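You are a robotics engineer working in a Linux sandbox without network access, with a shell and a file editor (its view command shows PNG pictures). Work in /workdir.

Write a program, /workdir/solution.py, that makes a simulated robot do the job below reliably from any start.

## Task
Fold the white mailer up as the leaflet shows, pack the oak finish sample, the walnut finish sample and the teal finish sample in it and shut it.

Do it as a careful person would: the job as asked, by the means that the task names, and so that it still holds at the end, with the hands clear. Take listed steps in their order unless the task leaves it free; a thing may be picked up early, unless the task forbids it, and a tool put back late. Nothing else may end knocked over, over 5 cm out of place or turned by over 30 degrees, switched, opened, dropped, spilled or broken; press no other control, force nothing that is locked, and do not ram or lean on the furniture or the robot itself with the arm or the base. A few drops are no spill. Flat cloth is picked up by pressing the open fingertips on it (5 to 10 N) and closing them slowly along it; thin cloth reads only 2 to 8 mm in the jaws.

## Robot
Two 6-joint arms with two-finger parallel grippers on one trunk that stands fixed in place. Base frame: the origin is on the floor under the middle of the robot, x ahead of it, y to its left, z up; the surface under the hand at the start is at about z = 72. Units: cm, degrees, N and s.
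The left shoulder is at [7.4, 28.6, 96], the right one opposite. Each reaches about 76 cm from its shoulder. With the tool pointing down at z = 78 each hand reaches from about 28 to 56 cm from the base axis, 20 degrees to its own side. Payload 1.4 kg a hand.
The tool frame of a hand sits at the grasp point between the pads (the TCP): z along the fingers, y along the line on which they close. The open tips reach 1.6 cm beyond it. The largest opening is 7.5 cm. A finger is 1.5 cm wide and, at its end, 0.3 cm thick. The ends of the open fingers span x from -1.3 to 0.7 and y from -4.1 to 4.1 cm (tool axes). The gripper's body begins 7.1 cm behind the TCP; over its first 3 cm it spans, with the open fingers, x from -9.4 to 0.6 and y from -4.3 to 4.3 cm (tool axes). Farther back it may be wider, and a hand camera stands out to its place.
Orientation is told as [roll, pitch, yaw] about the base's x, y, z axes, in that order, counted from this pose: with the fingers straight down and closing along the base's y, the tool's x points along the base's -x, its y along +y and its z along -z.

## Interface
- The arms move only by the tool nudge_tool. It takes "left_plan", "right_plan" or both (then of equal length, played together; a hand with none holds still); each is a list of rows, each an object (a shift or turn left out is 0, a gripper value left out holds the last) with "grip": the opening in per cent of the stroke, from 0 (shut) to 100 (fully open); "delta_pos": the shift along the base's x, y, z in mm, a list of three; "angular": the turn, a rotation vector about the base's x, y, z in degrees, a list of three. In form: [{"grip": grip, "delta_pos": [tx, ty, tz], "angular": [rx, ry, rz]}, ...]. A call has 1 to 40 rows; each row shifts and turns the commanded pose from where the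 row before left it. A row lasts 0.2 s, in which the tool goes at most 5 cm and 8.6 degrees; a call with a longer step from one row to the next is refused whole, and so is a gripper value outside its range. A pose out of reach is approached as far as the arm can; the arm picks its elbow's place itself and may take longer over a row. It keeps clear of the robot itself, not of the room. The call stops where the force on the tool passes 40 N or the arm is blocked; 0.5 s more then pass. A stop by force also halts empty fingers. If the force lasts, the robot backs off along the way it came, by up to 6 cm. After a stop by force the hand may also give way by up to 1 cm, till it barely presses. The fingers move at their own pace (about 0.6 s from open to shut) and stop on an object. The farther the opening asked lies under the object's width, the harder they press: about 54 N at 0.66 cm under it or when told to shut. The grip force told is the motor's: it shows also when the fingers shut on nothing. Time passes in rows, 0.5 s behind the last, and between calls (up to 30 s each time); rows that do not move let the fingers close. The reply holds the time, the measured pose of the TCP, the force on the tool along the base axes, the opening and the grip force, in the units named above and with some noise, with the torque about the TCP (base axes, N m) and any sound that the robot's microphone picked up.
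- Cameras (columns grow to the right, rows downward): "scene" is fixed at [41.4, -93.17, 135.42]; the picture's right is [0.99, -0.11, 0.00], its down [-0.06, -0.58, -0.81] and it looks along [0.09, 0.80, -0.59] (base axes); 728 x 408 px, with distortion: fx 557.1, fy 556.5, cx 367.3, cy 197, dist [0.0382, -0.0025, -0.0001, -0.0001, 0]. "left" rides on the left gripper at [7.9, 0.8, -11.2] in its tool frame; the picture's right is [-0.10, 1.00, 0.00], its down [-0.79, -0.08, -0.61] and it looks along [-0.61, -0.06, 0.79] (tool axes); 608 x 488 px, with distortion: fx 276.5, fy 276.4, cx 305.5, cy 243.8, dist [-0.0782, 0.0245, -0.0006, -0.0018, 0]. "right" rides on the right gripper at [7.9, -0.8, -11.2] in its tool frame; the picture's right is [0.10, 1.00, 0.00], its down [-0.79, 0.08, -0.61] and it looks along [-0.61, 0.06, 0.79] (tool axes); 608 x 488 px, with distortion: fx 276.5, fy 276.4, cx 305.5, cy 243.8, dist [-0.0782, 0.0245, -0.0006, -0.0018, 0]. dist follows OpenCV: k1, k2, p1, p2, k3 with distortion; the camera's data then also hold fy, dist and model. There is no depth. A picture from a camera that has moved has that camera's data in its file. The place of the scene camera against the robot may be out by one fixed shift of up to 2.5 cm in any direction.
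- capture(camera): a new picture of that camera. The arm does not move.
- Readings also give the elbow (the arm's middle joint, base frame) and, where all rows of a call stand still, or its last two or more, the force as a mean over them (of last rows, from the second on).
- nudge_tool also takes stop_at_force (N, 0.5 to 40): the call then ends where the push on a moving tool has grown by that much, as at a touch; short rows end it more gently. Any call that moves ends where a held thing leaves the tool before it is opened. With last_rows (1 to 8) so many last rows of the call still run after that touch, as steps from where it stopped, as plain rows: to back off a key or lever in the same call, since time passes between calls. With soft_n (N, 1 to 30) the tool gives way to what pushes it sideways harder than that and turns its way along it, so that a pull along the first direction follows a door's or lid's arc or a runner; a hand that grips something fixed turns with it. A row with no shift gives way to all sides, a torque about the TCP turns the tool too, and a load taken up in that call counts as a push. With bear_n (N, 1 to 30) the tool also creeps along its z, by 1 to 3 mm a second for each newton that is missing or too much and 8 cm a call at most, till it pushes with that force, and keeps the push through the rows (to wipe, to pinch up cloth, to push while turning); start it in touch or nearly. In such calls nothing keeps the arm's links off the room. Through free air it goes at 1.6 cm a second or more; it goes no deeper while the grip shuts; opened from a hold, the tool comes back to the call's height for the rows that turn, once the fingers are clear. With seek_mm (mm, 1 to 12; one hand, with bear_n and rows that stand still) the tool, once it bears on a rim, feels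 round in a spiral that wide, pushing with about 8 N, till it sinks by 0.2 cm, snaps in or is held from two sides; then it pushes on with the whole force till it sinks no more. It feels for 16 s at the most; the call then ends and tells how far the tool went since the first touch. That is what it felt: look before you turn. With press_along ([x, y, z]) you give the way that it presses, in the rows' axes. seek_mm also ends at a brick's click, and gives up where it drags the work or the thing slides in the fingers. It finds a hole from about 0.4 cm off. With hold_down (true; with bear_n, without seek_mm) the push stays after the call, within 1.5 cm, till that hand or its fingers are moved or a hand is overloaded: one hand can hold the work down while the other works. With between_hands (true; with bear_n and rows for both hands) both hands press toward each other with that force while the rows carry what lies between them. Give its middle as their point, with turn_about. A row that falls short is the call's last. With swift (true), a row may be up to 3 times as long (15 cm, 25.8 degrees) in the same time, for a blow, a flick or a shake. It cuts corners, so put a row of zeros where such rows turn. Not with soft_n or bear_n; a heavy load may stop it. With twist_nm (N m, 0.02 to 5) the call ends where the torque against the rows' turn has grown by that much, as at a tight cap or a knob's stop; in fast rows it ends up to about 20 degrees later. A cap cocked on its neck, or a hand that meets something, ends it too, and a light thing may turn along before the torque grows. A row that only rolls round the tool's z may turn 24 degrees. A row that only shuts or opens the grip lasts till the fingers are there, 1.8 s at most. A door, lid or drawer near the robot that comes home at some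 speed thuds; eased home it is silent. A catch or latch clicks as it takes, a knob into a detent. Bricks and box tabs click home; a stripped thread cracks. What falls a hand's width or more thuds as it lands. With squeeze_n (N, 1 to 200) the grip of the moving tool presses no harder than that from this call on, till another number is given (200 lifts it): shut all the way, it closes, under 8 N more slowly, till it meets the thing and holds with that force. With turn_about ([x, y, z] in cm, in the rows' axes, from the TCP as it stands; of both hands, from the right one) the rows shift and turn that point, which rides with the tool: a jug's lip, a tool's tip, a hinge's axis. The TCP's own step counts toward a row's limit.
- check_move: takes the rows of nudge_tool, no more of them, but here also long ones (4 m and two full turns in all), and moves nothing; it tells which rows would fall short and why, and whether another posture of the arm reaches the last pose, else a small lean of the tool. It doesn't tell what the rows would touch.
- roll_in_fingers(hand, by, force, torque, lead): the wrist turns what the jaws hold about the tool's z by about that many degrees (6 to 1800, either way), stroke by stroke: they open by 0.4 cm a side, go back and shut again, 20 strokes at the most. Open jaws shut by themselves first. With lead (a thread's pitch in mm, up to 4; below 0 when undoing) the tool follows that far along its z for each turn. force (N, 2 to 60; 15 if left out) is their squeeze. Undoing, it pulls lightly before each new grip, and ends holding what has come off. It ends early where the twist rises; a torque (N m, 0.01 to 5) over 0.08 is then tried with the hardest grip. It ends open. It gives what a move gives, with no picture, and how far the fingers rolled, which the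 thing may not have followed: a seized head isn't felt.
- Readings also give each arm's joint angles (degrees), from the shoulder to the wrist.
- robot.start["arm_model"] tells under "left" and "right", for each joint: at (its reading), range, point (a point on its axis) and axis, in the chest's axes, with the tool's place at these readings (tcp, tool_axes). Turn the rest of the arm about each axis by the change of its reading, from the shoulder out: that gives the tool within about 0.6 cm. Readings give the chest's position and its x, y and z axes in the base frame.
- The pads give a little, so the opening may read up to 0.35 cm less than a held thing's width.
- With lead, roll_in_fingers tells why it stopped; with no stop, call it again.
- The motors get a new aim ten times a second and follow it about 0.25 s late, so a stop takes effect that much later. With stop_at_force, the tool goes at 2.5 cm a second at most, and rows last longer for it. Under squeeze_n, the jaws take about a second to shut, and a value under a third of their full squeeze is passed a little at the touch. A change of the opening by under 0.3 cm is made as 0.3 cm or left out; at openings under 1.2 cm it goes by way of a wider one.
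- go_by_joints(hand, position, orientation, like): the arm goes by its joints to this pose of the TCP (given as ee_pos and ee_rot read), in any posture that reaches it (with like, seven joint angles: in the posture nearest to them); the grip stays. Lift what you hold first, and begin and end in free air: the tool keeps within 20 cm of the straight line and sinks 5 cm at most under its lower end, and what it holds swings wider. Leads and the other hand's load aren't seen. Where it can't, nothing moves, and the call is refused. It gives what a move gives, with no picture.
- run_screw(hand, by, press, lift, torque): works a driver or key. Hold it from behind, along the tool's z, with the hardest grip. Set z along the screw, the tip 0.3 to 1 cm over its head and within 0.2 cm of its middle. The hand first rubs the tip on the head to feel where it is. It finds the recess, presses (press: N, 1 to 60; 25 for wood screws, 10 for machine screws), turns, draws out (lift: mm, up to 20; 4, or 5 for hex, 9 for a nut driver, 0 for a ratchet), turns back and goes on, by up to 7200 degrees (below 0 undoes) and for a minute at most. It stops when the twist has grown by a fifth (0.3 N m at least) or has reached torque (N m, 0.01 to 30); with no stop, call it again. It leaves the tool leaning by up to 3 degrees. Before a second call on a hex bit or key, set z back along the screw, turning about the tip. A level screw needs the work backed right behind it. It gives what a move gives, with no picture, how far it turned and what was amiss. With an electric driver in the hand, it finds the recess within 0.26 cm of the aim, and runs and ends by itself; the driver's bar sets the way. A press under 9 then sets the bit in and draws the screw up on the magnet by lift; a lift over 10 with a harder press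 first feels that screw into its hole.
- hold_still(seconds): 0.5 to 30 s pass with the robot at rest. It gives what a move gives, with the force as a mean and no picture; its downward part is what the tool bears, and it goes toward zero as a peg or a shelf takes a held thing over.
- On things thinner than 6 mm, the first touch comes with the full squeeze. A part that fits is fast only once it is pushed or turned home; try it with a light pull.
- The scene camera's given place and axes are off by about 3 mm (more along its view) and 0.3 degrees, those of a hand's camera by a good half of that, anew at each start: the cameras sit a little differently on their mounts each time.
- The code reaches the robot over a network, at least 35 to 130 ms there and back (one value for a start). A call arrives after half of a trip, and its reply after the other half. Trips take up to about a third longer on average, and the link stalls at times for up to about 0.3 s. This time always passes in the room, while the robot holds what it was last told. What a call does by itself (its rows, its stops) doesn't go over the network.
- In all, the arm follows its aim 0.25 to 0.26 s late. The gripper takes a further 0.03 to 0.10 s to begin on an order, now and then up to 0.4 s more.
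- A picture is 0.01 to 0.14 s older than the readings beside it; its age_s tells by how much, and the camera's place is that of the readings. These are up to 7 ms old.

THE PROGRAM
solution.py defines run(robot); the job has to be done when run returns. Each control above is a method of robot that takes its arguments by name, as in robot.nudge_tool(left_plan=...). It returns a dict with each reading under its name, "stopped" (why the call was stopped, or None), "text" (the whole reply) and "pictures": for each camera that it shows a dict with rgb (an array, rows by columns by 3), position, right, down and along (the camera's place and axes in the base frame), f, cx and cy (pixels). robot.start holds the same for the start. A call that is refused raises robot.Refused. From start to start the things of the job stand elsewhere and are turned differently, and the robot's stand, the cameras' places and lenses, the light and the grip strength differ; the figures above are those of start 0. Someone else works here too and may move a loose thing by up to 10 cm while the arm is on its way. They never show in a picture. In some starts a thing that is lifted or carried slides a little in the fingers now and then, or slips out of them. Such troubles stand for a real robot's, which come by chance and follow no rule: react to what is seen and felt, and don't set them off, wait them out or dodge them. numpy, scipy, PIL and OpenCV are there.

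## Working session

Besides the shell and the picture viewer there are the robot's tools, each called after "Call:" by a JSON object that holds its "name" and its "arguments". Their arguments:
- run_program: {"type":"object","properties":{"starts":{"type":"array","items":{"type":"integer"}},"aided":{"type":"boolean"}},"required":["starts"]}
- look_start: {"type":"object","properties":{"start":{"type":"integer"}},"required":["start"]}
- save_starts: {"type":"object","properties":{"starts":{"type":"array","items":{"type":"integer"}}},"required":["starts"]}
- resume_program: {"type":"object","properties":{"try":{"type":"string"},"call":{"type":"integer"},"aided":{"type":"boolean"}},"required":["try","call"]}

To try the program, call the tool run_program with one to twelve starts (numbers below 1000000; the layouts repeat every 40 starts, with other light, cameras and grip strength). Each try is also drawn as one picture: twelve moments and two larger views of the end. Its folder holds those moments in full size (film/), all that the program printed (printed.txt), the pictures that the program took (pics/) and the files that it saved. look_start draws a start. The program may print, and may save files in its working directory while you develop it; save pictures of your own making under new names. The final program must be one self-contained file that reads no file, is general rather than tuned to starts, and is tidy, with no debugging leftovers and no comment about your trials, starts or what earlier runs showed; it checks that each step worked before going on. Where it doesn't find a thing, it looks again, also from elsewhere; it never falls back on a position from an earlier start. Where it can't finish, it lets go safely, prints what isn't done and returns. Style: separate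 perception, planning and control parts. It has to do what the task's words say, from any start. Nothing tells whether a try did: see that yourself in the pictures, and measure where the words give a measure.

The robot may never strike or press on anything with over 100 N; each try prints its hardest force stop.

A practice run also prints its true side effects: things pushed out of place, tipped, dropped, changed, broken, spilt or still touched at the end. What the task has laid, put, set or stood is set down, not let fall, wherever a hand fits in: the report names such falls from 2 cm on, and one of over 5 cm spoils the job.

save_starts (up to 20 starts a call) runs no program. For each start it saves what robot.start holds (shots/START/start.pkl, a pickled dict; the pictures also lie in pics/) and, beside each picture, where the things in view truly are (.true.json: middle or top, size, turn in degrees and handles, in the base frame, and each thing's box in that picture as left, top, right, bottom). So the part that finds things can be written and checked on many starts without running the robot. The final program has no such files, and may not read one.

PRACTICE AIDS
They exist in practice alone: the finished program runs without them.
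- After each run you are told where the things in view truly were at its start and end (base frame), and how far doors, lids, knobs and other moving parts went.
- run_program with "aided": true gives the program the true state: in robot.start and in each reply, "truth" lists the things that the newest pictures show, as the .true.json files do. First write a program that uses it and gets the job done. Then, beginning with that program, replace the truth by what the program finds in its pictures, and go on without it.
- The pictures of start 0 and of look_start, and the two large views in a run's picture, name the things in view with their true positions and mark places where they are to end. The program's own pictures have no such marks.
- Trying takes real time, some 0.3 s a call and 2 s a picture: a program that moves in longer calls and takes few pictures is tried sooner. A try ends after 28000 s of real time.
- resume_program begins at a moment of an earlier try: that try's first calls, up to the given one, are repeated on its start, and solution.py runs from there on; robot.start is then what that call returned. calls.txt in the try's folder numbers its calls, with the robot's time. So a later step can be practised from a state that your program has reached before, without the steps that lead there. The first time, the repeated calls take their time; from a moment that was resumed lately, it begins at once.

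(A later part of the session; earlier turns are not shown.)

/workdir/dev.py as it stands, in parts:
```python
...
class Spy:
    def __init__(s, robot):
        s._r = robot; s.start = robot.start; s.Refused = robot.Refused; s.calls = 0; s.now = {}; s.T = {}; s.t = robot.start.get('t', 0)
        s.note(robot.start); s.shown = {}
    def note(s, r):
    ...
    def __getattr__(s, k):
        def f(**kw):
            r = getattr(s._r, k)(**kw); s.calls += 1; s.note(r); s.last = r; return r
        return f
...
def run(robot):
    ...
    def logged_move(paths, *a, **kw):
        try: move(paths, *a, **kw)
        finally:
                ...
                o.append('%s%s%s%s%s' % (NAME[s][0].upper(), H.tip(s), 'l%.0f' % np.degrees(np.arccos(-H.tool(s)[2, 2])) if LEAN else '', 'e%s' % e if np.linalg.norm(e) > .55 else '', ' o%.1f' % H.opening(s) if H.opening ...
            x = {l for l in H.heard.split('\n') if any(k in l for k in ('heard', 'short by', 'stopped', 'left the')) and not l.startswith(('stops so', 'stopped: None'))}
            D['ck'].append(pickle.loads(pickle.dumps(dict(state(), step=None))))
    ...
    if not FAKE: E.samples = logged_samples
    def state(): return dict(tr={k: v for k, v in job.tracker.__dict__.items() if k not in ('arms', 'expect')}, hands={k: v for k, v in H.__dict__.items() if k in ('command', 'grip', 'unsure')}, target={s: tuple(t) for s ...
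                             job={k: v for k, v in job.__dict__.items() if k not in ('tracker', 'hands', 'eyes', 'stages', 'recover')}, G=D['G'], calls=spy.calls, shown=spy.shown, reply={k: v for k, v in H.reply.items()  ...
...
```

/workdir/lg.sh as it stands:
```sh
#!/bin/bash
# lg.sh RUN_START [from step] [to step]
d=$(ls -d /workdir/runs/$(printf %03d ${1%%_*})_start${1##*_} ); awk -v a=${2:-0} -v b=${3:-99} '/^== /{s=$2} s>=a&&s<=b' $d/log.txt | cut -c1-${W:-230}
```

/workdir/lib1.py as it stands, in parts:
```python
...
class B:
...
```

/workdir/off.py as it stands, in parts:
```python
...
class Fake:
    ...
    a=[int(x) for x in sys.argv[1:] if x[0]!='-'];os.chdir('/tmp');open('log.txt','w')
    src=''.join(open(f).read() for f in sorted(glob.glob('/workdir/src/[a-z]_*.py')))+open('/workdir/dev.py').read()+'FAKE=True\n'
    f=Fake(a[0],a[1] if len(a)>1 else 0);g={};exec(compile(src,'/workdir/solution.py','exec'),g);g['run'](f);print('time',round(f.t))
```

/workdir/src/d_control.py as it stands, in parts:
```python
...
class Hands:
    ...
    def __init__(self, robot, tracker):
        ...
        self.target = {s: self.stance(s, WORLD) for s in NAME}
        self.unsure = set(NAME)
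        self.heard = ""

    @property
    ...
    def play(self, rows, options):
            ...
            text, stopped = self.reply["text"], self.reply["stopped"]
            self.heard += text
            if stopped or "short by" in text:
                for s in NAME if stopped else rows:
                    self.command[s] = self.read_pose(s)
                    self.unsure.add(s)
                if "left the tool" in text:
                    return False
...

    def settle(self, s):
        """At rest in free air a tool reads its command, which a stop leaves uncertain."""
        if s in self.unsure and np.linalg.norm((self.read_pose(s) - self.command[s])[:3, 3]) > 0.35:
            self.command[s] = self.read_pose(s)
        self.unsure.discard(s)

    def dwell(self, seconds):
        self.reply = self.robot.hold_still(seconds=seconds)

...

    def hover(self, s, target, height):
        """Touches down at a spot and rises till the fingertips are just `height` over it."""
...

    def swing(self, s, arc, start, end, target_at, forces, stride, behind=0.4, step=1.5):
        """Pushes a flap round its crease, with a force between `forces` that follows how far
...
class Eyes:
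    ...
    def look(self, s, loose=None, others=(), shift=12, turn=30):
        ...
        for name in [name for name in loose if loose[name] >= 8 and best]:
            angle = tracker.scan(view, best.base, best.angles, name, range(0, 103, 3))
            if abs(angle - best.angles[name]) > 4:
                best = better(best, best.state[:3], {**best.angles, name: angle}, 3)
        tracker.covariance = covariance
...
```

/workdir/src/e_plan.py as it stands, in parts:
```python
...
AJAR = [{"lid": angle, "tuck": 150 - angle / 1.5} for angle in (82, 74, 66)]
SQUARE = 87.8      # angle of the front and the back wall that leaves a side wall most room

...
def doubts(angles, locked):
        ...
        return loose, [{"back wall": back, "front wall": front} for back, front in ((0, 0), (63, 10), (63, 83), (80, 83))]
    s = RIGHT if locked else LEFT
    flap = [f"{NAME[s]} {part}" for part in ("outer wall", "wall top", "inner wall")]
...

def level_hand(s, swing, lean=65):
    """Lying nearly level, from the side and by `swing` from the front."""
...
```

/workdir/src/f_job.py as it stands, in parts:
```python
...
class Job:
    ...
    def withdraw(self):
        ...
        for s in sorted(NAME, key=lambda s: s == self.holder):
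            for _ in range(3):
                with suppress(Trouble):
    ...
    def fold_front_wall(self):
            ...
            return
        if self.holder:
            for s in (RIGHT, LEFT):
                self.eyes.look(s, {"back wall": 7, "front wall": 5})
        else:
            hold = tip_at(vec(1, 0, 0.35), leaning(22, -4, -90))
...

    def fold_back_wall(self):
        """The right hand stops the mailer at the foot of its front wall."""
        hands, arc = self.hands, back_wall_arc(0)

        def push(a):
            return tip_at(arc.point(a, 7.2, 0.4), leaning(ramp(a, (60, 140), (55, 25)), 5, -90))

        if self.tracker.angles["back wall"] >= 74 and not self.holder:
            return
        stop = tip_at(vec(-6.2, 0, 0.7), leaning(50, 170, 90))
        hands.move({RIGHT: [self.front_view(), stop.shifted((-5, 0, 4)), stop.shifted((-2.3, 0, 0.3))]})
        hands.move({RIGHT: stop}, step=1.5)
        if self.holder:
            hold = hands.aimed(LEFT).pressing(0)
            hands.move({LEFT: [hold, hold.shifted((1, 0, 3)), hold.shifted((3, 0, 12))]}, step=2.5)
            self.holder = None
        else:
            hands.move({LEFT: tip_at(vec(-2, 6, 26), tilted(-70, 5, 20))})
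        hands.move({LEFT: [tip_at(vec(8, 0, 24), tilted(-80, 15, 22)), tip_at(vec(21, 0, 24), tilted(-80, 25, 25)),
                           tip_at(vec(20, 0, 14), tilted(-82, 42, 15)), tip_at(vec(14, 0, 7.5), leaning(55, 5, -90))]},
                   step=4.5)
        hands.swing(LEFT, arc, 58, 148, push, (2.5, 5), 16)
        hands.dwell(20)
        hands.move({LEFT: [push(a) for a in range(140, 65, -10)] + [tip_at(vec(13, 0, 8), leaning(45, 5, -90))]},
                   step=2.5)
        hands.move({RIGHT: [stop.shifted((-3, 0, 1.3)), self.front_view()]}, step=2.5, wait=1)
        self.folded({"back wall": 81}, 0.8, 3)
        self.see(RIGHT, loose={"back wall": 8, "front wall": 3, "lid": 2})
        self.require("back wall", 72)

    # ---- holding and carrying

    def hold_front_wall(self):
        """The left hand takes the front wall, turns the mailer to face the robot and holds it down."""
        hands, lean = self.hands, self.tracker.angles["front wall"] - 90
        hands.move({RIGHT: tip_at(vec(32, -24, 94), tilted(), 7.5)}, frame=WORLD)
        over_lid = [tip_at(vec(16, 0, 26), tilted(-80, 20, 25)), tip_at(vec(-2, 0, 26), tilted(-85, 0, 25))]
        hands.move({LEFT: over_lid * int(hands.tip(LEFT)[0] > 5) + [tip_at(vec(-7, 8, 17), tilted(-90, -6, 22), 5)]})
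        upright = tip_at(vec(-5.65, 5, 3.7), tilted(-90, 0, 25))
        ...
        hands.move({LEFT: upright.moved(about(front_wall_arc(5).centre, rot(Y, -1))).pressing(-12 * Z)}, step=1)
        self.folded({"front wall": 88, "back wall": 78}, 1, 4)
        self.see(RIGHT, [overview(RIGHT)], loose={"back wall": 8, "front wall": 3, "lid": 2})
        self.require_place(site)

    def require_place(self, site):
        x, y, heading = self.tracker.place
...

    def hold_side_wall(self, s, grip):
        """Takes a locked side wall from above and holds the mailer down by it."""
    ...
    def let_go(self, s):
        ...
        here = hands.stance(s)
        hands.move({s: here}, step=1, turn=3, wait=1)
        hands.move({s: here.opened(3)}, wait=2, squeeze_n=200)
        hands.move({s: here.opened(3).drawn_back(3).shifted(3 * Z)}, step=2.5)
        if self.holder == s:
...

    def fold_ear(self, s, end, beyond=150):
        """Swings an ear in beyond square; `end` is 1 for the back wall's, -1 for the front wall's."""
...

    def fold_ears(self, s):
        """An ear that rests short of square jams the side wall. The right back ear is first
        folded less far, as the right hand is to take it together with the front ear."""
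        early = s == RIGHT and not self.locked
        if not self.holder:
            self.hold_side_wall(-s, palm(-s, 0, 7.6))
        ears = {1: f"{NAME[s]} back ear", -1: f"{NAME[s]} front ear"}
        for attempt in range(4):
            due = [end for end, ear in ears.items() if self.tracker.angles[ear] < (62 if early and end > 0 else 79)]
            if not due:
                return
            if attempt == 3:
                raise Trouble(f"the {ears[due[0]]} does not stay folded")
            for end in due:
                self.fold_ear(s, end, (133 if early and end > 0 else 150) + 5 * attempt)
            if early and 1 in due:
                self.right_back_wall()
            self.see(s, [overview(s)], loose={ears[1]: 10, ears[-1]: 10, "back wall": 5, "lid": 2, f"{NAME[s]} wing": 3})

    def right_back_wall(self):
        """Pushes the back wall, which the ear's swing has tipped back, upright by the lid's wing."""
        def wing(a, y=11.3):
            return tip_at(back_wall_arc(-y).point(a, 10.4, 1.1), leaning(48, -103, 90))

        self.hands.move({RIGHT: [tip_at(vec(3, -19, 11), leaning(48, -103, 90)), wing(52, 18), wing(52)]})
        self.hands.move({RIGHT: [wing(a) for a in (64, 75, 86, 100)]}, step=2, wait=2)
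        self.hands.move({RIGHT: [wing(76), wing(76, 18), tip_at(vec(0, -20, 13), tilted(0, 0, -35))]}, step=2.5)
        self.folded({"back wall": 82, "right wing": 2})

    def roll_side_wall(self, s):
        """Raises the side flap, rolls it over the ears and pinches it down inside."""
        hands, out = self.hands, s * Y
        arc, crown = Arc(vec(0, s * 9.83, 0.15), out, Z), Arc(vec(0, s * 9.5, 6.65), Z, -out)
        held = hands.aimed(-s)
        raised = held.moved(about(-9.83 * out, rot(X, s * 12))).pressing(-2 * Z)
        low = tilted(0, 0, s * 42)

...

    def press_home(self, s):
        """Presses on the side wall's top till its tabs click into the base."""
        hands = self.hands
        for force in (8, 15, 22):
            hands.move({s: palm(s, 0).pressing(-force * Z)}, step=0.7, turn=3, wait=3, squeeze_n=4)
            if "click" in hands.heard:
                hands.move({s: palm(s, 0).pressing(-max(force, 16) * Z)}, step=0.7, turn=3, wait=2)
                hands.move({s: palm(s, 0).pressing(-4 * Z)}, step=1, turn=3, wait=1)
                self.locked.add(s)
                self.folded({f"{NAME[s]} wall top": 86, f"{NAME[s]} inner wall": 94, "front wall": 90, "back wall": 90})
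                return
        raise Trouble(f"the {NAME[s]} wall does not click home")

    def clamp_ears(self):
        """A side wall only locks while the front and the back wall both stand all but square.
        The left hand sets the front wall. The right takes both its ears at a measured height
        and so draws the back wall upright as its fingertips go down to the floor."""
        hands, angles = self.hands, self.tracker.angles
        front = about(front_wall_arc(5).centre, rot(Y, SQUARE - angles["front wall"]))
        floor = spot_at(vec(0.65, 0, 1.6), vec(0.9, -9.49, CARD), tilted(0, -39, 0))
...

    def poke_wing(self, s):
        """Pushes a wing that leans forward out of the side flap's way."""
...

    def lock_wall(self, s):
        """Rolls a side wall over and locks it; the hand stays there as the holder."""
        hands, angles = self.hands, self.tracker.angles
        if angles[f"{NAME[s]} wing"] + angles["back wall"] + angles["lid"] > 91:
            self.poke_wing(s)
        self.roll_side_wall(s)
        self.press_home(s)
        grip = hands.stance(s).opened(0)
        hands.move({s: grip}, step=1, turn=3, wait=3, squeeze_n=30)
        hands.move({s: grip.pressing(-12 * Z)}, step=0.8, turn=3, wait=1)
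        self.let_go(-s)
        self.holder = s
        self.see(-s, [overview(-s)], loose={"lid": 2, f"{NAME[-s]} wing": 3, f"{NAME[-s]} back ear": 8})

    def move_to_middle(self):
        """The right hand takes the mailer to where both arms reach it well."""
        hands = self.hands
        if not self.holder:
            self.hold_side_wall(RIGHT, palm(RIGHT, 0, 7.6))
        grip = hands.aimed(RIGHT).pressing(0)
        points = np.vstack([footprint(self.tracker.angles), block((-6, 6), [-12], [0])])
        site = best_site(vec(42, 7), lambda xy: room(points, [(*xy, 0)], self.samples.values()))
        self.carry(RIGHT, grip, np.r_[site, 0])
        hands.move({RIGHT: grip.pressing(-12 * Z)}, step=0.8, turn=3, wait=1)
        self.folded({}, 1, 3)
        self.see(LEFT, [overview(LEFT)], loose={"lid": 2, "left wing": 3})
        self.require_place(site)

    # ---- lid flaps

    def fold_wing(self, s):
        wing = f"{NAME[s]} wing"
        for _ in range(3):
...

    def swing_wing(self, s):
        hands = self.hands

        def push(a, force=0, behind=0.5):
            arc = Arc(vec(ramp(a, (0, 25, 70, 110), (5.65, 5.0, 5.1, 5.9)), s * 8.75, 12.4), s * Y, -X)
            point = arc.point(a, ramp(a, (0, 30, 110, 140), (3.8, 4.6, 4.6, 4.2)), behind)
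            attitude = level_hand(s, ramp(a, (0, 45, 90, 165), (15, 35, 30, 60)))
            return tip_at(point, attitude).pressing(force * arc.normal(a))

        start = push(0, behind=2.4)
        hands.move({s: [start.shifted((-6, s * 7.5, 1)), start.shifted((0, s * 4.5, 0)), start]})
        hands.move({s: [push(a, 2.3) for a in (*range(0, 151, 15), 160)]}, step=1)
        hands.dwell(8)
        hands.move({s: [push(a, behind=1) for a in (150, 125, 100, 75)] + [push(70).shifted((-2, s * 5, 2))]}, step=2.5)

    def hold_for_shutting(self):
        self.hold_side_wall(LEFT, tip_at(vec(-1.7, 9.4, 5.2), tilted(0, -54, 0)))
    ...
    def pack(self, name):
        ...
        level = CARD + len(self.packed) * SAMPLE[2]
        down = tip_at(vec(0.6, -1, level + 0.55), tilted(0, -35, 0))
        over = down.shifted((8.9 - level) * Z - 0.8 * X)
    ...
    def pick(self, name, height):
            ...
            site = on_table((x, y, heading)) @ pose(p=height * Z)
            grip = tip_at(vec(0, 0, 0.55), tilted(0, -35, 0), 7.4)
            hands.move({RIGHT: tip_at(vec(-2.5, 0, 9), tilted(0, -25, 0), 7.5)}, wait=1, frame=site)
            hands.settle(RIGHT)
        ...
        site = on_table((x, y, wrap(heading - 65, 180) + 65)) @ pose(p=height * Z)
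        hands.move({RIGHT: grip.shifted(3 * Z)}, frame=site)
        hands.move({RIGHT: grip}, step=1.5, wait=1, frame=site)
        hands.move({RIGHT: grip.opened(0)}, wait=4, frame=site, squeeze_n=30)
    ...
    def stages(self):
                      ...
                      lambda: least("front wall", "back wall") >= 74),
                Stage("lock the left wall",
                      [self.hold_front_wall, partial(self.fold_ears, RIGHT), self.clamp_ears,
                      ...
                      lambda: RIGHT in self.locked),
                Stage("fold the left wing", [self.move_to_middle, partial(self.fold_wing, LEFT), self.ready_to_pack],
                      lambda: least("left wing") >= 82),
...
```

```bash
cd /workdir && cp -r src src_bak_g && cat > tmp/e1.py <<'EOF'
exec(open('tmp/ed.py').read())
# control
sub(D,'''        self.unsure = set(NAME)
        self.heard = ""
''','''        self.clicks = 0
''')
sub(D,'''        self.heard = ""
        for _ in range(3):''','''        for _ in range(3):''')
sub(D,'''            self.heard += text
''','''            self.clicks += text.count("click")
''')
sub(D,'''                    self.unsure.add(s)
''','')
cut(D,'    def settle(self, s):','    def dwell(','''    def settle(self, s):
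        """At rest in free air a tool reads its command, but for friction; a stop leaves the command uncertain."""
        read, command = self.read_pose(s), self.command[s]
        shift, turn = (read - command)[:3, 3], turn_vector(read[:3, :3] @ command[:3, :3].T)
        self.command[s] = pose(turned(turn - 0.7 * np.clip(turn, -0.7, 0.7)) @ command[:3, :3],
                               command[:3, 3] + shift - 0.7 * np.clip(shift, -0.3, 0.3))

''')
cut(D,'    def hover(self','    def swing(','')
sub(D,'''            angle = tracker.scan(view, best.base, best.angles, name, range(0, 103, 3))
            if abs(angle - best.angles[name]) > 4:
                best = better(best, best.state[:3], {**best.angles, name: angle}, 3)''','''            angle = tracker.scan(view, best.base, best.angles, name, range(-18 * name.endswith("ear"), 97, 3))
            if abs(angle - best.angles[name]) > 4:
                best = better(best, best.state[:3], {**best.angles, name: angle}, 6)''')
# plan
sub(P,'SQUARE = 87.8      # angle of the front and the back wall that leaves a side wall most room','SQUARE = 88.3      # angle of the front wall that leaves a side wall most room')
cut(P,'    s = RIGHT if locked else LEFT','def level_hand','''    side = NAME[LEFT if locked else RIGHT]
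    flap = [f"{side} {part}" for part in ("outer wall", "wall top", "inner wall")]
    loose.update(dict.fromkeys([*flap, f"{side} front ear", f"{side} back ear"], 7))
    return loose, [dict(zip(flap, curl)) for curl in ((0, 0, 0), (45, 0, 0), (45, 15, 25), (50, 45, 62), (90, 86, 94))]


''')
# job
sub(J,'''        if self.holder:
            for s in (RIGHT, LEFT):
                self.eyes.look(s, {"back wall": 7, "front wall": 5})
''','''        if self.holder:
            self.eyes.look(RIGHT, {"back wall": 7, "front wall": 5})
''')
cut(J,'    def fold_back_wall(self):','    # ---- holding and carrying','''    def fold_back_wall(self):
        """A side wall only locks if the back wall stands all but square by itself."""
        for dwell in (15, 25):
            if self.holder or self.tracker.angles["back wall"] < 86.5:
                self.crease_back_wall(dwell)
        self.require("back wall", 83)

    def crease_back_wall(self, dwell):
        """The right hand stops the mailer at the foot of its front wall while the left bears on the back wall."""
        hands, arc = self.hands, back_wall_arc(0)

        def push(a):
            return tip_at(arc.point(a, ramp(a, (60, 100), (6.8, 5.8)), 0.4), leaning(ramp(a, (60, 140), (55, 25)), 5, -90))

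        stop = tip_at(vec(-6.2, 0, 0.7), leaning(58, 170, 90))
        hands.move({RIGHT: [self.front_view(), stop.shifted((-5, 0, 4)), stop.shifted((-2.3, 0, 0.3))]})
        hands.move({RIGHT: stop}, step=1.5)
        if self.holder:
            hold = hands.aimed(LEFT).pressing(0)
            hands.move({LEFT: [hold, hold.shifted((1, 0, 3)), hold.shifted((3, 0, 12))]}, step=2.5)
            self.holder = None
        if hands.tip(LEFT)[0] < 9:
            hands.move({LEFT: [tip_at(vec(-2, 6, 26), tilted(-70, 5, 20))] * int(hands.tip(LEFT)[0] < 0)
                        + [tip_at(vec(6, 0, 26), tilted(-80, 15, 22)), tip_at(vec(21, 0, 25), tilted(-80, 25, 25)),
                           tip_at(vec(20, 0, 14), tilted(-82, 42, 15))]}, step=4.5)
        hands.move({LEFT: tip_at(vec(14, 0, 7.5), leaning(55, 5, -90))}, step=4.5)
        hands.swing(LEFT, arc, self.tracker.angles["back wall"] - 5, 140, push, (3, 6), 16)
        for force in (8, 14, 18, 22):
            angle = arc.polar(hands.tip(LEFT), 0.3)[0]
            hands.move({LEFT: push(angle + 1).pressing(force * unit(vec(-0.35, 0, -1)))}, step=0.7, wait=2)
        hands.dwell(dwell)
        hands.move({LEFT: [push(a) for a in range(140, 75, -10)] + [tip_at(vec(13, 0, 8), leaning(45, 5, -90))]},
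                   step=2.5)
        hands.move({RIGHT: [stop.shifted((-3, 0, 1.3)), self.front_view()]}, step=2.5, wait=1)
        self.folded({"back wall": 89, "left back ear": -18, "right back ear": -18}, 0.8, 3)
        self.see(RIGHT, loose={"back wall": 6, "front wall": 3, "lid": 2, "left back ear": 7, "right back ear": 7})

''')
sub(J,'''        self.folded({"front wall": 88, "back wall": 78}, 1, 4)
        self.see(RIGHT, [overview(RIGHT)], loose={"back wall": 8, "front wall": 3, "lid": 2})''','''        self.folded({"front wall": 89}, 1, 4)
        self.see(RIGHT, [overview(RIGHT)], loose={"back wall": 6, "front wall": 3, "lid": 2})''')
sub(J,'''        hands.move({s: here}, step=1, turn=3, wait=1)
        hands.move({s: here.opened(3)}, wait=2, squeeze_n=200)
        hands.move({s: here.opened(3).drawn_back(3).shifted(3 * Z)}, step=2.5)''','''        wide = here.opened(np.clip(hands.opening(s) + 2, 3, 7.5))
        hands.move({s: here}, step=1, turn=3, wait=1)
        hands.move({s: wide}, wait=2, squeeze_n=200)
        hands.move({s: wide.drawn_back(3).shifted(3 * Z)}, step=2.5)''')
sub(J,'''    def fold_ear(self, s, end, beyond=150):''','''    def fold_ear(self, s, end, beyond):''')
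cut(J,'    def fold_ears(self, s):','    def roll_side_wall(','''    def fold_ears(self, s):
        """An ear that rests short of square jams the side wall."""
        ears = {1: f"{NAME[s]} back ear", -1: f"{NAME[s]} front ear"}

        def due():
            return [end for end, ear in ears.items() if self.tracker.angles[ear] < 79]

        for beyond in (150, 155, 160):
            for end in due():
                self.fold_ear(s, end, beyond)
            self.see(s, [overview(s)], loose={ears[1]: 10, ears[-1]: 10, "back wall": 2 if self.locked else 7,
                                              "front wall": 2, "lid": 2, f"{NAME[s]} wing": 3})
            if not due():
                return
        raise Trouble(f"the {ears[due()[0]]} does not stay folded")

    def square_walls(self):
        """The first side wall only locks while the front and the back wall both stand all but square.
        The back wall, which its ear's swing has tipped back, is pushed upright by the lid's wing."""
        hands, angles = self.hands, self.tracker.angles

        def wing(a, y=11.3):
            return tip_at(back_wall_arc(-y).point(a, 10.4, 1.1), leaning(48, -103, 90))

        front = about(front_wall_arc(5).centre, rot(Y, SQUARE - angles["front wall"]))
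        hands.move({LEFT: hands.aimed(LEFT).moved(front)}, step=0.5, turn=2)
        if angles["back wall"] < 88:
            start = angles["back wall"] - 10
            hands.move({RIGHT: [tip_at(vec(3, -19, 11), leaning(48, -103, 90)), wing(start, 18), wing(start)]})
            hands.move({RIGHT: [wing(a) for a in np.linspace(start, 98, 4)]}, step=1.5, wait=2)
            hands.move({RIGHT: [wing(82), wing(82, 18), tip_at(vec(0, -20, 13), tilted(0, 0, -35))]}, step=2.5)
        self.folded({"front wall": SQUARE, "back wall": 89})
        self.see(RIGHT, [overview(RIGHT)], loose={"back wall": 5, "front wall": 2, "lid": 2, "right wing": 3})

''')
sub(J,'''        raised = held.moved(about(-9.83 * out, rot(X, s * 12))).pressing(-2 * Z)
''','''        tilt, load = (12, 2) if self.locked else (15, -1)
        raised = held.moved(about(-9.83 * out, rot(X, s * tilt))).pressing(-load * Z)
''')
cut(J,'    def press_home(self, s):','    def poke_wing(','''    def press_home(self, s):
        """Presses on the side wall's top till its tabs have clicked into the base."""
        hands = self.hands
        for force in (8, 16, 22):
            hands.move({s: palm(s, 0).pressing(-force * Z)}, step=0.7, turn=3, wait=3, squeeze_n=4)
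            if hands.clicks and force > 8:
                hands.move({s: palm(s, 0).pressing(-4 * Z)}, step=1, turn=3, wait=1)
                self.locked.add(s)
                self.folded({f"{NAME[s]} wall top": 86, f"{NAME[s]} inner wall": 94, "front wall": 90, "back wall": 90})
                return
        raise Trouble(f"the {NAME[s]} wall does not click home")

    def is_locked(self, s):
        """A side wall that is not locked springs open as soon as it is let go."""
        if min(self.tracker.angles[f"{NAME[s]} {part}"] for part in ("outer wall", "inner wall")) > 82:
            self.locked.add(s)
        return s in self.locked

''')
cut(J,'    def lock_wall(self, s):','    # ---- lid flaps','''    def lock_wall(self, s):
        """Rolls a side wall over and locks it. The right hand is left holding the mailer by its right wall."""
        hands, angles = self.hands, self.tracker.angles
        if angles[f"{NAME[s]} wing"] + angles["back wall"] + angles["lid"] > 92:
            self.poke_wing(s)
        hands.clicks = 0
        self.roll_side_wall(s)
        self.press_home(s)
        if s == RIGHT:
            grip = hands.stance(s).opened(0)
            hands.move({s: grip}, step=1, turn=3, wait=3, squeeze_n=30)
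            hands.move({s: grip.pressing(-12 * Z)}, step=0.8, turn=3, wait=1)
        self.let_go(LEFT)
        self.holder = RIGHT
        self.see(LEFT, [overview(LEFT)], loose={"lid": 2, "left wing": 3})

    def move_to_middle(self):
        """The right hand takes the mailer to where both arms reach it well, and holds it there."""
        hands = self.hands
        if not self.holder:
            self.hold_side_wall(RIGHT, palm(RIGHT, 0, 7.6))
        grip = hands.aimed(RIGHT).pressing(0)
        points = np.vstack([footprint(self.tracker.angles), block((-6, 6), [-12], [0])])
        site = best_site(vec(41.5, 7), lambda xy: room(points, [(*xy, 0)], self.samples.values()))
        if not self.stands_at(site):
            self.carry(RIGHT, grip, np.r_[site, 0])
            hands.move({RIGHT: grip.pressing(-12 * Z)}, step=0.8, turn=3, wait=1)
            self.folded({}, 1, 3)
            self.see(LEFT, [overview(LEFT)], loose={"lid": 2, "left wing": 3})
            self.require_place(site)

''')
cut(J,'    def require_place(self, site):','    def hold_side_wall(','''    def stands_at(self, site):
        x, y, heading = self.tracker.place
        return np.linalg.norm(site - (x, y)) < 3 and abs(wrap(heading)) < 10

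    def require_place(self, site):
        if not self.stands_at(site):
            raise Trouble("the mailer has slipped in the fingers")

''')
cut(J,'    def swing_wing(self, s):','    def hold_for_shutting(','''    def swing_wing(self, s):
        hands, arc = self.hands, Arc(vec(5.3, s * 8.75, 12.4), s * Y, -X)

        def push(a, behind=0.5):
            point = arc.point(a, ramp(a, (0, 25, 110, 150), (4, 4.7, 4.6, 4.2)), behind)
            return tip_at(point, level_hand(s, ramp(a, (0, 45, 90, 170), (15, 35, 30, 60))))

        angle = self.tracker.angles[f"{NAME[s]} wing"]
        start = push(angle, 2.7)
        hands.move({s: [start.shifted((-6, s * 7.5, 1)), start.shifted((0, s * 4.5, 0)), start]})
        hands.swing(s, arc, angle, 172, push, (2.3, 4), 22, behind=0.5, step=1.2)
        hands.dwell(8)
        hands.move({s: [push(a, 1) for a in (155, 125, 100, 75)] + [push(70).shifted((-2, s * 5, 2))]}, step=2.5)

''')
sub(J,'''            grip = tip_at(vec(0, 0, 0.55), tilted(0, -35, 0), 7.4)
''','''            grip = tip_at(vec(0, 0, 0.65), tilted(0, -35, 0), 7.4)
''')
sub(J,'''        hands.move({RIGHT: grip.shifted(3 * Z)}, frame=site)
        hands.move({RIGHT: grip}, step=1.5, wait=1, frame=site)''','''        hands.move({RIGHT: grip.shifted(2.5 * Z)}, frame=site)
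        hands.move({RIGHT: grip}, step=0.6, wait=1, frame=site)''')
sub(J,'level + 0.55)','level + 0.65)')
cut(J,'                Stage("lock the left wall",','                Stage("fold the left wing"','''                Stage("lock the right wall", [self.hold_front_wall, partial(self.fold_ears, RIGHT), self.square_walls,
                                              partial(self.lock_wall, RIGHT)], partial(self.is_locked, RIGHT)),
                Stage("lock the left wall", [self.move_to_middle, partial(self.fold_ears, LEFT),
                                             partial(self.lock_wall, LEFT)], partial(self.is_locked, LEFT)),
''')
# dev harness
sub('/workdir/dev.py',"s.calls += 1; s.note(r); s.last = r; return r","s.calls += 1; s.note(r); s.last = r; s.heard += r.get('text', '') + '\\n'; return r")
sub('/workdir/dev.py',"s.note(robot.start); s.shown = {}","s.note(robot.start); s.shown = {}; s.heard = ''")
sub('/workdir/dev.py',"        try: move(paths, *a, **kw)","        spy.heard = ''\n        try: move(paths, *a, **kw)")
sub('/workdir/dev.py',"H.heard.split","spy.heard.split")
sub('/workdir/dev.py',"('command', 'grip', 'unsure')","('command', 'grip', 'clicks')")
EOF
python tmp/e1.py && python build.py && for s in 21 11; do python off.py $s | cut -c1-150; done
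```

```text
!! stand_bac:1050 arms 2.2 rail f1 r[45 75 35 31 73 70] [41. 11. 80.]
!! fold_fron:1106 arms 2.3 f2 f1 r[35 54 89  4 69 61] [41. 11. 80.]
!! roll_side:1296 arms 2.2 root f1 r[ 50  39  97  22 113  45] [40. 11.  0.]
!! roll_side:1298 arms 2.5 root root r[ 50  41  98  18 114  45] [40. 11.  0.]
!! let_go:1212 arms 1.9 root m5 l[ 18  11 129  30  67 -70] [40. 11.  0.]
!! lock_wall:1345 arms 2.5 root m5 l[  9   7 109  59  80  -5] [40. 11.  0.]
   fold_ear:1235 lean6 
!! shut_lid:1539 arms 1.8 cam rail r[ 48  28 137 -39  77 -94] [42.  7.  0.]
The mailer is folded, packed and shut.
time 489
   stroke:1002 lean3 
   stroke:1009 lean3 
   stroke:1002 lean6 
   stroke:1009 lean6 
!! stand_bac:1050 arms 2.2 rail f1 r[45 75 35 31 73 70] [41. 11. 80.]
!! fold_fron:1106 arms 2.4 f2 f1 r[35 54 89  4 69 61] [41. 11. 80.]
!! roll_side:1296 arms 2.2 root f1 r[ 56  55  67  39 116  52] [40. 20.  0.]
!! roll_side:1300 arms 2.4 rail m5 r[ 56  59  71  30 116  52] [40. 20.  0.]
!! let_go:1212 arms 1.3 root m5 l[  0  10 130  38  65 -90] [40. 20.  0.]
!! lock_wall:1345 arms 1.8 root m5 l[ -8   8 109  62  80 -23] [40. 20.  0.]
   fold_ear:1235 lean6 
!! shut_lid:1539 arms 1.8 cam rail r[ 48  28 137 -39  77 -94] [42.  7.  0.]
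The mailer is folded, packed and shut.
time 510
```

```bash
cd /workdir && python - <<'EOF'
exec(open('tmp/ed.py').read())
sub(J,'wide.drawn_back(3).shifted(3 * Z)','wide.drawn_back(5).shifted(1.5 * Z)')
EOF
python off.py 11 | grep -E 'let_go|lock_w'; python build.py last=13 rec=0
```

```text
!! let_go:1212 arms 2.1 root m5 l[ -2  10 129  40  65 -92] [40. 20.  0.]
```

Call:
{"name": "run_program", "arguments": {"starts": [11,5], "aided": true}}

```text
start 11: the program ran to its end; ended at 313 s after 173 calls; force stops 0; side effects: sample mailer front is still touched; sample mailer right side is still touched; sample mailer right inner is still touched; sample mailer right roll is still touched; picture: runs/086_start11/film.png
truly, at the start (base frame, cm): white mailer middle [28.0, 16.7, 72.1], turned -123.0 degrees; oak finish sample middle [40.8, -14.6, 74.2], turned 85.0 degrees; white mailer inside top [28.3, 16.5, 72.3], turned -123.0 degrees; walnut finish sample middle [31.9, -13.8, 74.2], turned 85.0 degrees; teal finish sample middle [22.9, -13.1, 74.2], turned 85.0 degrees; sample board middle [31.9, -13.8, 72.7], turned 85.0 degrees; white mailer right lid wing middle [36.6, -2.3, 72.1], turned to 0.0 degrees (shut 90.0, open 0.0); white mailer right back ear middle [28.7, 1.9, 72.1], turned to 0.0 degrees (shut 90.0, open 0.0); white mailer tuck flap middle [49.7, 2.4, 72.1], turned to -0.0 degrees (shut 90.0, open 0.0); white mailer lid middle [42.7, 7.0, 72.1], turned to -0.0 degrees (shut 90.0, open 0.0); white mailer back wall middle [35.4, 11.8, 72.1], turned to -0.0 degrees (shut 90.0, open 0.0); white mailer front wall middle [20.6, 21.6, 72.1], turned to 0.0 degrees (shut 90.0, open 0.0); white mailer left outer wall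 middle [35.2, 27.6, 72.1], turned to -0.0 degrees (shut 90.0, open 0.0); white mailer right inner wall middle [16.9, -0.2, 72.1], turned to 0.0 degrees (shut 90.0, open 0.0); white mailer right wall top middle [18.8, 2.8, 72.1], turned to -0.0 degrees (shut 90.0, open 0.0); white mailer right outer wall middle [20.8, 5.8, 72.1], turned to -0.0 degrees (shut 90.0, open 0.0)
truly, at the end (base frame, cm): white mailer middle [38.3, 20.4, 72.1], turned -89.0 degrees; oak finish sample middle [40.8, -14.6, 74.2], turned 85.0 degrees; white mailer inside top [38.7, 20.4, 72.3], turned -89.0 degrees; walnut finish sample middle [31.9, -13.8, 74.2], turned 85.0 degrees; teal finish sample middle [22.9, -13.1, 74.2], turned 85.0 degrees; white mailer right outer wall middle [38.5, 10.5, 75.4], turned to 89.9 degrees (shut 90.0, open 0.0); white mailer right inner wall middle [38.5, 11.2, 75.7], turned to 108.2 degrees (shut 90.0, open 0.0); white mailer right back ear middle [42.0, 10.9, 75.6], turned to 89.5 degrees (shut 90.0, open 0.0); white mailer right wall top middle [38.5, 10.9, 78.8], turned to 72.0 degrees (shut 90.0, open 0.0); white mailer right front ear middle [35.3, 10.8, 75.3], turned to 89.5 degrees (shut 90.0, open 0.0); white mailer front wall middle [32.6, 20.3, 75.4], turned to 88.6 degrees (shut 90.0, open 0.0); white mailer left front ear middle [32.4, 32.3, 75.3], turned to -1.2 degrees (shut 90.0, open 0.0); white mailer back wall middle [44.4, 20.4, 75.4], turned to 82.7 degrees (shut 90.0, open 0.0); white mailer right lid wing middle [45.6, 9.4, 84.1], turned to 0.3 degrees (shut 90.0, open 0.0); white mailer left outer wall middle [38.2, 33.5, 72.2], turned to 0.6 degrees (shut 90.0, open 0.0); white mailer left wall top middle [38.1, 37.1, 72.2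], turned to 1.2 degrees (shut 90.0, open 0.0)
truly, parts that move: white mailer right lid wing turns from 90 (shut) to 0 (open) degrees: 0 at the start, 0 to 6.1 on the way, 0.3 at the end; white mailer right back ear turns from 90 (shut) to 0 (open) degrees: 0 at the start, -50 to 148.8 on the way, 89.5 at the end; white mailer tuck flap turns from 90 (shut) to 0 (open) degrees: -0 at the start, -0 to -0 on the way, 0 at the end; white mailer lid turns from 90 (shut) to 0 (open) degrees: -0 at the start, -3.3 to 1.5 on the way, 0.8 at the end; white mailer back wall turns from 90 (shut) to 0 (open) degrees: -0 at the start, -0 to 153.7 on the way, 82.7 at the end; white mailer front wall turns from 90 (shut) to 0 (open) degrees: 0 at the start, -0.1 to 135.2 on the way, 88.6 at the end; white mailer left outer wall turns from 90 (shut) to 0 (open) degrees: -0 at the start, -0.2 to 2.6 on the way, 0.6 at the end; white mailer right inner wall turns from 90 (shut) to 0 (open) degrees: 0 at the start, 0 to 109.4 on the way, 108.2 at the end

start 5: the program ran to its end; ended at 268 s after 138 calls; force stops 0; side effects: sample mailer front is still touched; sample mailer right side is still touched; sample mailer right inner is still touched; sample mailer right roll is still touched; picture: runs/086_start5/film.png
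truly, at the start (base frame, cm): white mailer middle [37.1, 11.4, 72.1], turned -61.0 degrees; oak finish sample middle [30.3, -22.5, 74.2], turned -78.0 degrees; white mailer inside top [37.4, 11.6, 72.3], turned -61.0 degrees; walnut finish sample middle [39.1, -20.7, 74.2], turned -78.0 degrees; teal finish sample middle [48.0, -18.9, 74.2], turned -78.0 degrees; white mailer front wall middle [29.3, 7.0, 72.1], turned to 0.0 degrees (shut 90.0, open 0.0); white mailer left front ear middle [23.6, 17.6, 72.1], turned to -0.0 degrees (shut 90.0, open 0.0); white mailer right front ear middle [35.3, -3.4, 72.1], turned to -0.0 degrees (shut 90.0, open 0.0); sample board middle [39.1, -20.7, 72.7], turned -78.0 degrees; white mailer left outer wall middle [30.7, 22.8, 72.1], turned to -0.0 degrees (shut 90.0, open 0.0); white mailer back wall middle [44.8, 15.8, 72.1], turned to -0.0 degrees (shut 90.0, open 0.0); white mailer right outer wall middle [43.5, 0.0, 72.1], turned to -0.0 degrees (shut 90.0, open 0.0); white mailer left wall top middle [28.9, 25.9, 72.1], turned to 0.0 degrees (shut 90.0, open 0.0); white mailer left back ear middle [38.8, 26.1, 72.1], turned to 0.0 degrees (shut 90.0, open 0.0); white mailer right wall top middle [45.3, -3.2, 72.1], turned to 0.0 degrees (shut 90.0, open 0.0); white mailer right back ear middle [50.6, 5.2, 72.1], turned to 0.0 degrees (shut 90.0, open 0.0)
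truly, at the end (base frame, cm): white mailer middle [38.1, 14.4, 72.1], turned -88.0 degrees; oak finish sample middle [30.3, -22.5, 74.2], turned -78.0 degrees; white mailer inside top [38.5, 14.4, 72.3], turned -88.0 degrees; walnut finish sample middle [39.1, -20.7, 74.2], turned -78.0 degrees; teal finish sample middle [48.0, -18.9, 74.2], turned -78.0 degrees; white mailer right outer wall middle [38.4, 4.6, 75.4], turned to 89.7 degrees (shut 90.0, open 0.0); white mailer right inner wall middle [38.3, 5.5, 75.7], turned to 105.0 degrees (shut 90.0, open 0.0); white mailer right back ear middle [41.8, 5.0, 75.5], turned to 89.5 degrees (shut 90.0, open 0.0); white mailer right wall top middle [38.3, 4.9, 78.8], turned to 70.4 degrees (shut 90.0, open 0.0); white mailer right front ear middle [35.2, 4.8, 75.3], turned to 89.5 degrees (shut 90.0, open 0.0); white mailer left front ear middle [31.9, 26.2, 75.3], turned to -1.0 degrees (shut 90.0, open 0.0); white mailer front wall middle [32.4, 14.2, 75.4], turned to 89.2 degrees (shut 90.0, open 0.0); white mailer left outer wall middle [37.6, 27.5, 72.2], turned to 0.6 degrees (shut 90.0, open 0.0); white mailer back wall middle [44.0, 14.6, 75.4], turned to 83.9 degrees (shut 90.0, open 0.0); white mailer right lid wing middle [45.2, 3.5, 84.1], turned to 0.4 degrees (shut 90.0, open 0.0); white mailer left wall top middle [37.5, 31.1, 72.2], turned to 1.2 degrees (shut 90.0, open 0.0)
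truly, parts that move: white mailer front wall turns from 90 (shut) to 0 (open) degrees: 0 at the start, 0 to 135.9 on the way, 89.2 at the end; white mailer left front ear turns from 90 (shut) to 0 (open) degrees: -0 at the start, -2.8 to 0.1 on the way, -1 at the end; white mailer right front ear turns from 90 (shut) to 0 (open) degrees: -0 at the start, -2.8 to 147.5 on the way, 89.5 at the end; white mailer left outer wall turns from 90 (shut) to 0 (open) degrees: -0 at the start, -0.2 to 2.6 on the way, 0.6 at the end; white mailer back wall turns from 90 (shut) to 0 (open) degrees: -0 at the start, -0 to 152 on the way, 83.9 at the end; white mailer right outer wall turns from 90 (shut) to 0 (open) degrees: -0 at the start, -0.2 to 90.4 on the way, 89.7 at the end; white mailer left wall top turns from 90 (shut) to 0 (open) degrees: 0 at the start, 0 to 5.5 on the way, 1.2 at the end; white mailer left back ear turns from 90 (shut) to 0 (open) degrees: 0 at the start, -43.7 to 0.1 on the way, -21.2 at the end
```

```bash
cd /workdir; ./sm.sh 86; W=170 ./lg.sh 86_11 4 12
```

```text
#### 086_start11
LOOK 18 right FAILED [39.9 16.4 29.2] B[-0. -0. 0.1]
!! TROUBLE the right wall does not click home
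== 8 RECOVER call 173
END t 313 cpu 12 bw=82 fw=88 lbe=-25 rbe=90 rfe=90 lid=2 rw=1 low=1 lwt=1 riw=109 row=90 rwt=71
#### 086_start5
!! TROUBLE the right wall does not click home
== 8 RECOVER call 138
END t 268 cpu 9 bw=84 fw=90 lbe=-21 rbe=90 rfe=89 rw=1 low=1 lwt=1 riw=105 row=89 rwt=69
== 4 fold_back_wall call 99
166#100 crease_ba:1133 R[-8.5 0.1 1.3]l58
168#101 crease_ba:1134 R[-6.1 0. 1.1]l58
170#102 crease_ba:1137 L[2.6 0.3 12.2]l22
173#103 crease_ba:1140 L[19.7 -0. 14.1]l44
174#104 crease_ba:1143 L[13.8 0.1 7.7]l55
175#105 crease_ba:1144 L[7.2 0.3 7.]l53e[-1. 0.3 0.8] bw=79
176#106 crease_ba:1144 L[4.7 0.3 6.6]l43e[-0.7 0.3 1.] bw=100
177#107 crease_ba:1144 L[3.9 0.1 4.6]l33 bw=112
178#108 crease_ba:1144 L[2.9 0.1 4.3]l27e[0.7 0.1 -0.3] bw=124 B[-0.2 0. 0.6]
179#109 crease_ba:1144 L[2.1 0.1 4.]l24e[0.8 0.1 -0.4] bw=133
180#110 crease_ba:1147 L[2. 0.2 3.8]l24e[0.3 0.2 -0.6] bw=135
182#111 crease_ba:1147 L[1.7 0.1 3.6]l24e[0.2 0.1 -0.6] bw=139 lbe=-5 rbe=-5
183#112 crease_ba:1147 L[1.5 0.1 3.4]l24e[0.2 0.1 -0.6] bw=142 lbe=-11 rbe=-11
185#113 crease_ba:1147 L[1.2 0.1 3.2]l24 bw=146 lbe=-19 rbe=-19
203#115 crease_ba:1149 L[12.8 0.1 8.1]l45 bw=92 lbe=-25 rbe=-25
207#116 crease_ba:1151 R[-15. -1.9 17.3]l10 o7.5
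LOOK 25 right share 0.92 score 176 [40.3 11.7 75.1] B[0.1 -0.1 0.6] bw 91/92 fw 79/79 lid -0/-0 lbe -26/-25 rbe -26/-25
== 5 hold_front_wall call 117
209#118 hold_fron:1160 R[-36.5 -1.4 22.]l0 o7.5
213#119 hold_fron:1162 L[-7.1 8.2 17.2]l22 o5.0
215#120 hold_fron:1165 L[-6.4 5.1 4.]l27 o5.0
218#121 hold_fron:1166 L[-6.4 5.1 3.9]l27 o0.3 fw=78
224#122 carry:1201 L[11.2 9.9 3.8]l24 o0.2 bw=82 fw=90 B[7.7 3. -74.4]
226#123 hold_fron:1171 L[-5.9 5. 3.8]l24 o0.2 B[-0.2 -0.2 0.7]
228#124 hold_fron:1173 R[-7.2 -12.3 19.4]l10 o7.5
LOOK 26 right share 0.92 score 110 [39.2 19.8 0.4] B[0.1 0. 0.3] bw 82/82 fw 88/89 lid -1/-1
== 6 fold_ears(-1,) call 125
231#126 fold_ear:1235 R[10. -11.9 2.2]l57e[0.3 0.2 0.7]
232#127 fold_ear:1236 R[5.7 -13.7 0.9]l57e[-0.7 -0.2 -0.6] rbe=19
233#128 fold_ear:1236 R[4.6 -13. 1.2]l57e[0.5 -0.1 -0.3] rbe=32
234#129 fold_ear:1236 R[3.1 -12.2 1.5]l57 rbe=55
235#130 fold_ear:1236 R[2.1 -10.7 2.1]l57 rbe=79
236#131 fold_ear:1236 R[2. -8.8 2.7]l57 rbe=103
237#132 fold_ear:1236 R[2.6 -7.2 2.8]l57 bw=80 rbe=126
238#133 fold_ear:1236 R[4. -6.1 3.5]l58 bw=77 rbe=149
246#135 fold_ear:1238 R[0.1 -17.8 8.9]l57 rbe=86
249#136 fold_ear:1235 R[-7.9 -13.4 2.8]l38
251#137 fold_ear:1236 R[-4.9 -12.9 3.1]l38e[-0.2 0.5 0.3] rfe=24
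252#138 fold_ear:1236 R[-3.3 -12.2 3.]l39e[-0.4 0.6 0.2] rfe=54
253#139 fold_ear:1236 R[-1.9 -10.8 2.9]l38e[-0.6 0.3 0.1] rfe=81
254#140 fold_ear:1236 R[-1.3 -8.9 2.8]l38 rfe=107
254#141 fold_ear:1236 R[-2.1 -7.1 2.8]l38 rfe=133
255#142 fold_ear:1236 R[-2.9 -6.3 2.8]l38 rfe=149
262#144 fold_ear:1238 R[0.3 -17.8 8.7]l38 rfe=86
265#145 fold_ears:1252 R[-6.8 -12. 18.9]l10 o7.5
LOOK 27 right share 0.94 score 131 [39.1 19.9 0.8] B[0.2 -0.1 0.4] rbe 86/? rfe 85/86 bw 77/77 fw 89/89 lid -1/-1 rw -0/0
== 7 square_walls call 146
267#147 square_wa:1267 L[-5.4 5.2 3.8]l24 o0.2
270#148 square_wa:1270 R[10.9 -11.3 9.5]l48
272#149 square_wa:1271 R[5.8 -11.4 10.3]l48e[0.5 -0.1 -0.3] bw=92 lid=2 rw=6
275#150 square_wa:1272 R[0.1 -19.9 12.7]l35 rw=1
276#151 square_wa:1274 R[-6.8 -11.9 18.9]l11 o7.5
LOOK 28 right share 0.95 score 134 [39.3 19.8 0.6] B[-0. 0. 0.6] bw 93/92 fw 89/89 lid 1/2 rw 0/1
== 8 lock_wall(-1,) call 152
279#153 poke_wing:1327 R[2.4 -13.1 12.4]l42
281#154 poke_wing:1328 R[6.6 -13. 12.8]l43e[0.9 -0. 0.5] bw=82
283#155 poke_wing:1329 R[0.5 -18.7 12.]l41
285#156 roll_side:1289 R[-0.2 -25.3 2.9]l42
287#157 roll_side:1290 L[-5.6 6.2 5.2]l40 o0.2 R[-0.3 -25.4 0.6]l42 fw=88 low=3 lwt=4 B[0.1 0.5 0.1] tilt9
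288#158 roll_side:1291 R[0. -20.8 1.]l42 tilt8
291#159 roll_side:1292 L[-5.8 5.7 3.7]l24e[-0.4 0.5 0.] o0.2 low=1 lwt=1 riw=6 row=10 rwt=6
293#160 roll_side:1293 R[0. -10.8 10.7]l39e[0. -0.5 -0.3] rfe=89 row=79
294#161 roll_side:1296 R[0.1 -9.5 10.5]l39 o3.0 rbe=90 riw=9 row=90 rwt=10
295#162 roll_side:1296 R[0.2 -8.8 9.6]l35 o5.0 rfe=90 riw=14 rwt=33
296#163 roll_side:1296 R[0.1 -8.1 8.3]l32e[0.1 0.7 0.1] o6.5 rwt=60
297#164 roll_side:1296 R[0.3 -8. 6.9]l32 o6.5 riw=31 rwt=66
298#165 roll_side:1298 R[0.5 -7.9 5.1]l33 o5.5 riw=55 rwt=68
299#166 roll_side:1298 R[0.6 -7.7 3.9]l34e[0.3 0.9 0.3] o4.2 riw=69 rwt=70
300#167 roll_side:1298 R[0.7 -8.2 3.3]l34e[0.4 0.9 0.5] o2.6 riw=87
301#168 roll_side:1300 R[0.8 -8. 2.6]l34e[0.3 0.7 0.9] o3.2 riw=85 row=88
303#169 roll_side:1301 R[0.8 -9. 2.4]l33e[0.3 0.4 0.7] o0.8 riw=107 row=90 rwt=73
305#170 roll_side:1302 R[3. -9.1 2.2]l46e[0. 0.3 -0.6] o1.5 rwt=71
308#171 press_hom:1310 R[3.1 -9. 2.3]l48e[0.2 0.4 0.4] o0.9 riw=109
311#172 press_hom:1310 R[3.2 -8.9 2.4]l49e[0.3 0.5 0.5] o0.9
313#173 press_hom:1310 R[3.3 -8.9 2.5]l49e[0.3 0.4 0.6] o0.9
!! TROUBLE the right wall does not click home
== 8 RECOVER call 173
END t 313 cpu 12 bw=82 fw=88 lbe=-25 rbe=90 rfe=90 lid=2 rw=1 low=1 lwt=1 riw=109 row=90 rwt=71
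```

```bash
cd /workdir && for d in runs/08[3-6]_*; do echo $d $(stat -c %y $d/log.txt $d/film.png $d/calls.txt | cut -c12-19) $(tail -1 $d/log.txt | cut -c1-20); done; ls runs/086_start5
```

```text
runs/083_start21 04:08:19 00:00:00 00:00:00 END t 676 cpu 3 bw=9
runs/084_start11 04:31:05 00:00:00 00:00:00 END t 442 cpu 32 bw=
runs/084_start2 04:41:43 00:00:00 00:00:00 END t 708 cpu 31 bw=
runs/084_start33 04:36:46 00:00:00 00:00:00 END t 552 cpu 31 bw=
runs/084_start5 04:34:42 00:00:00 00:00:00 END t 504 cpu 32 bw=
runs/085_start5 05:12:49 00:00:00 00:00:00 END t 186 cpu 1 bw=8
runs/086_start11 06:33:43 00:00:00 00:00:00 END t 313 cpu 12 bw=
runs/086_start5 06:32:01 00:00:00 00:00:00 END t 268 cpu 9 bw=8
calls.txt
ck.pkl
film
film.png
log.txt
pics
pics.pkl
printed.txt
solution.py
```

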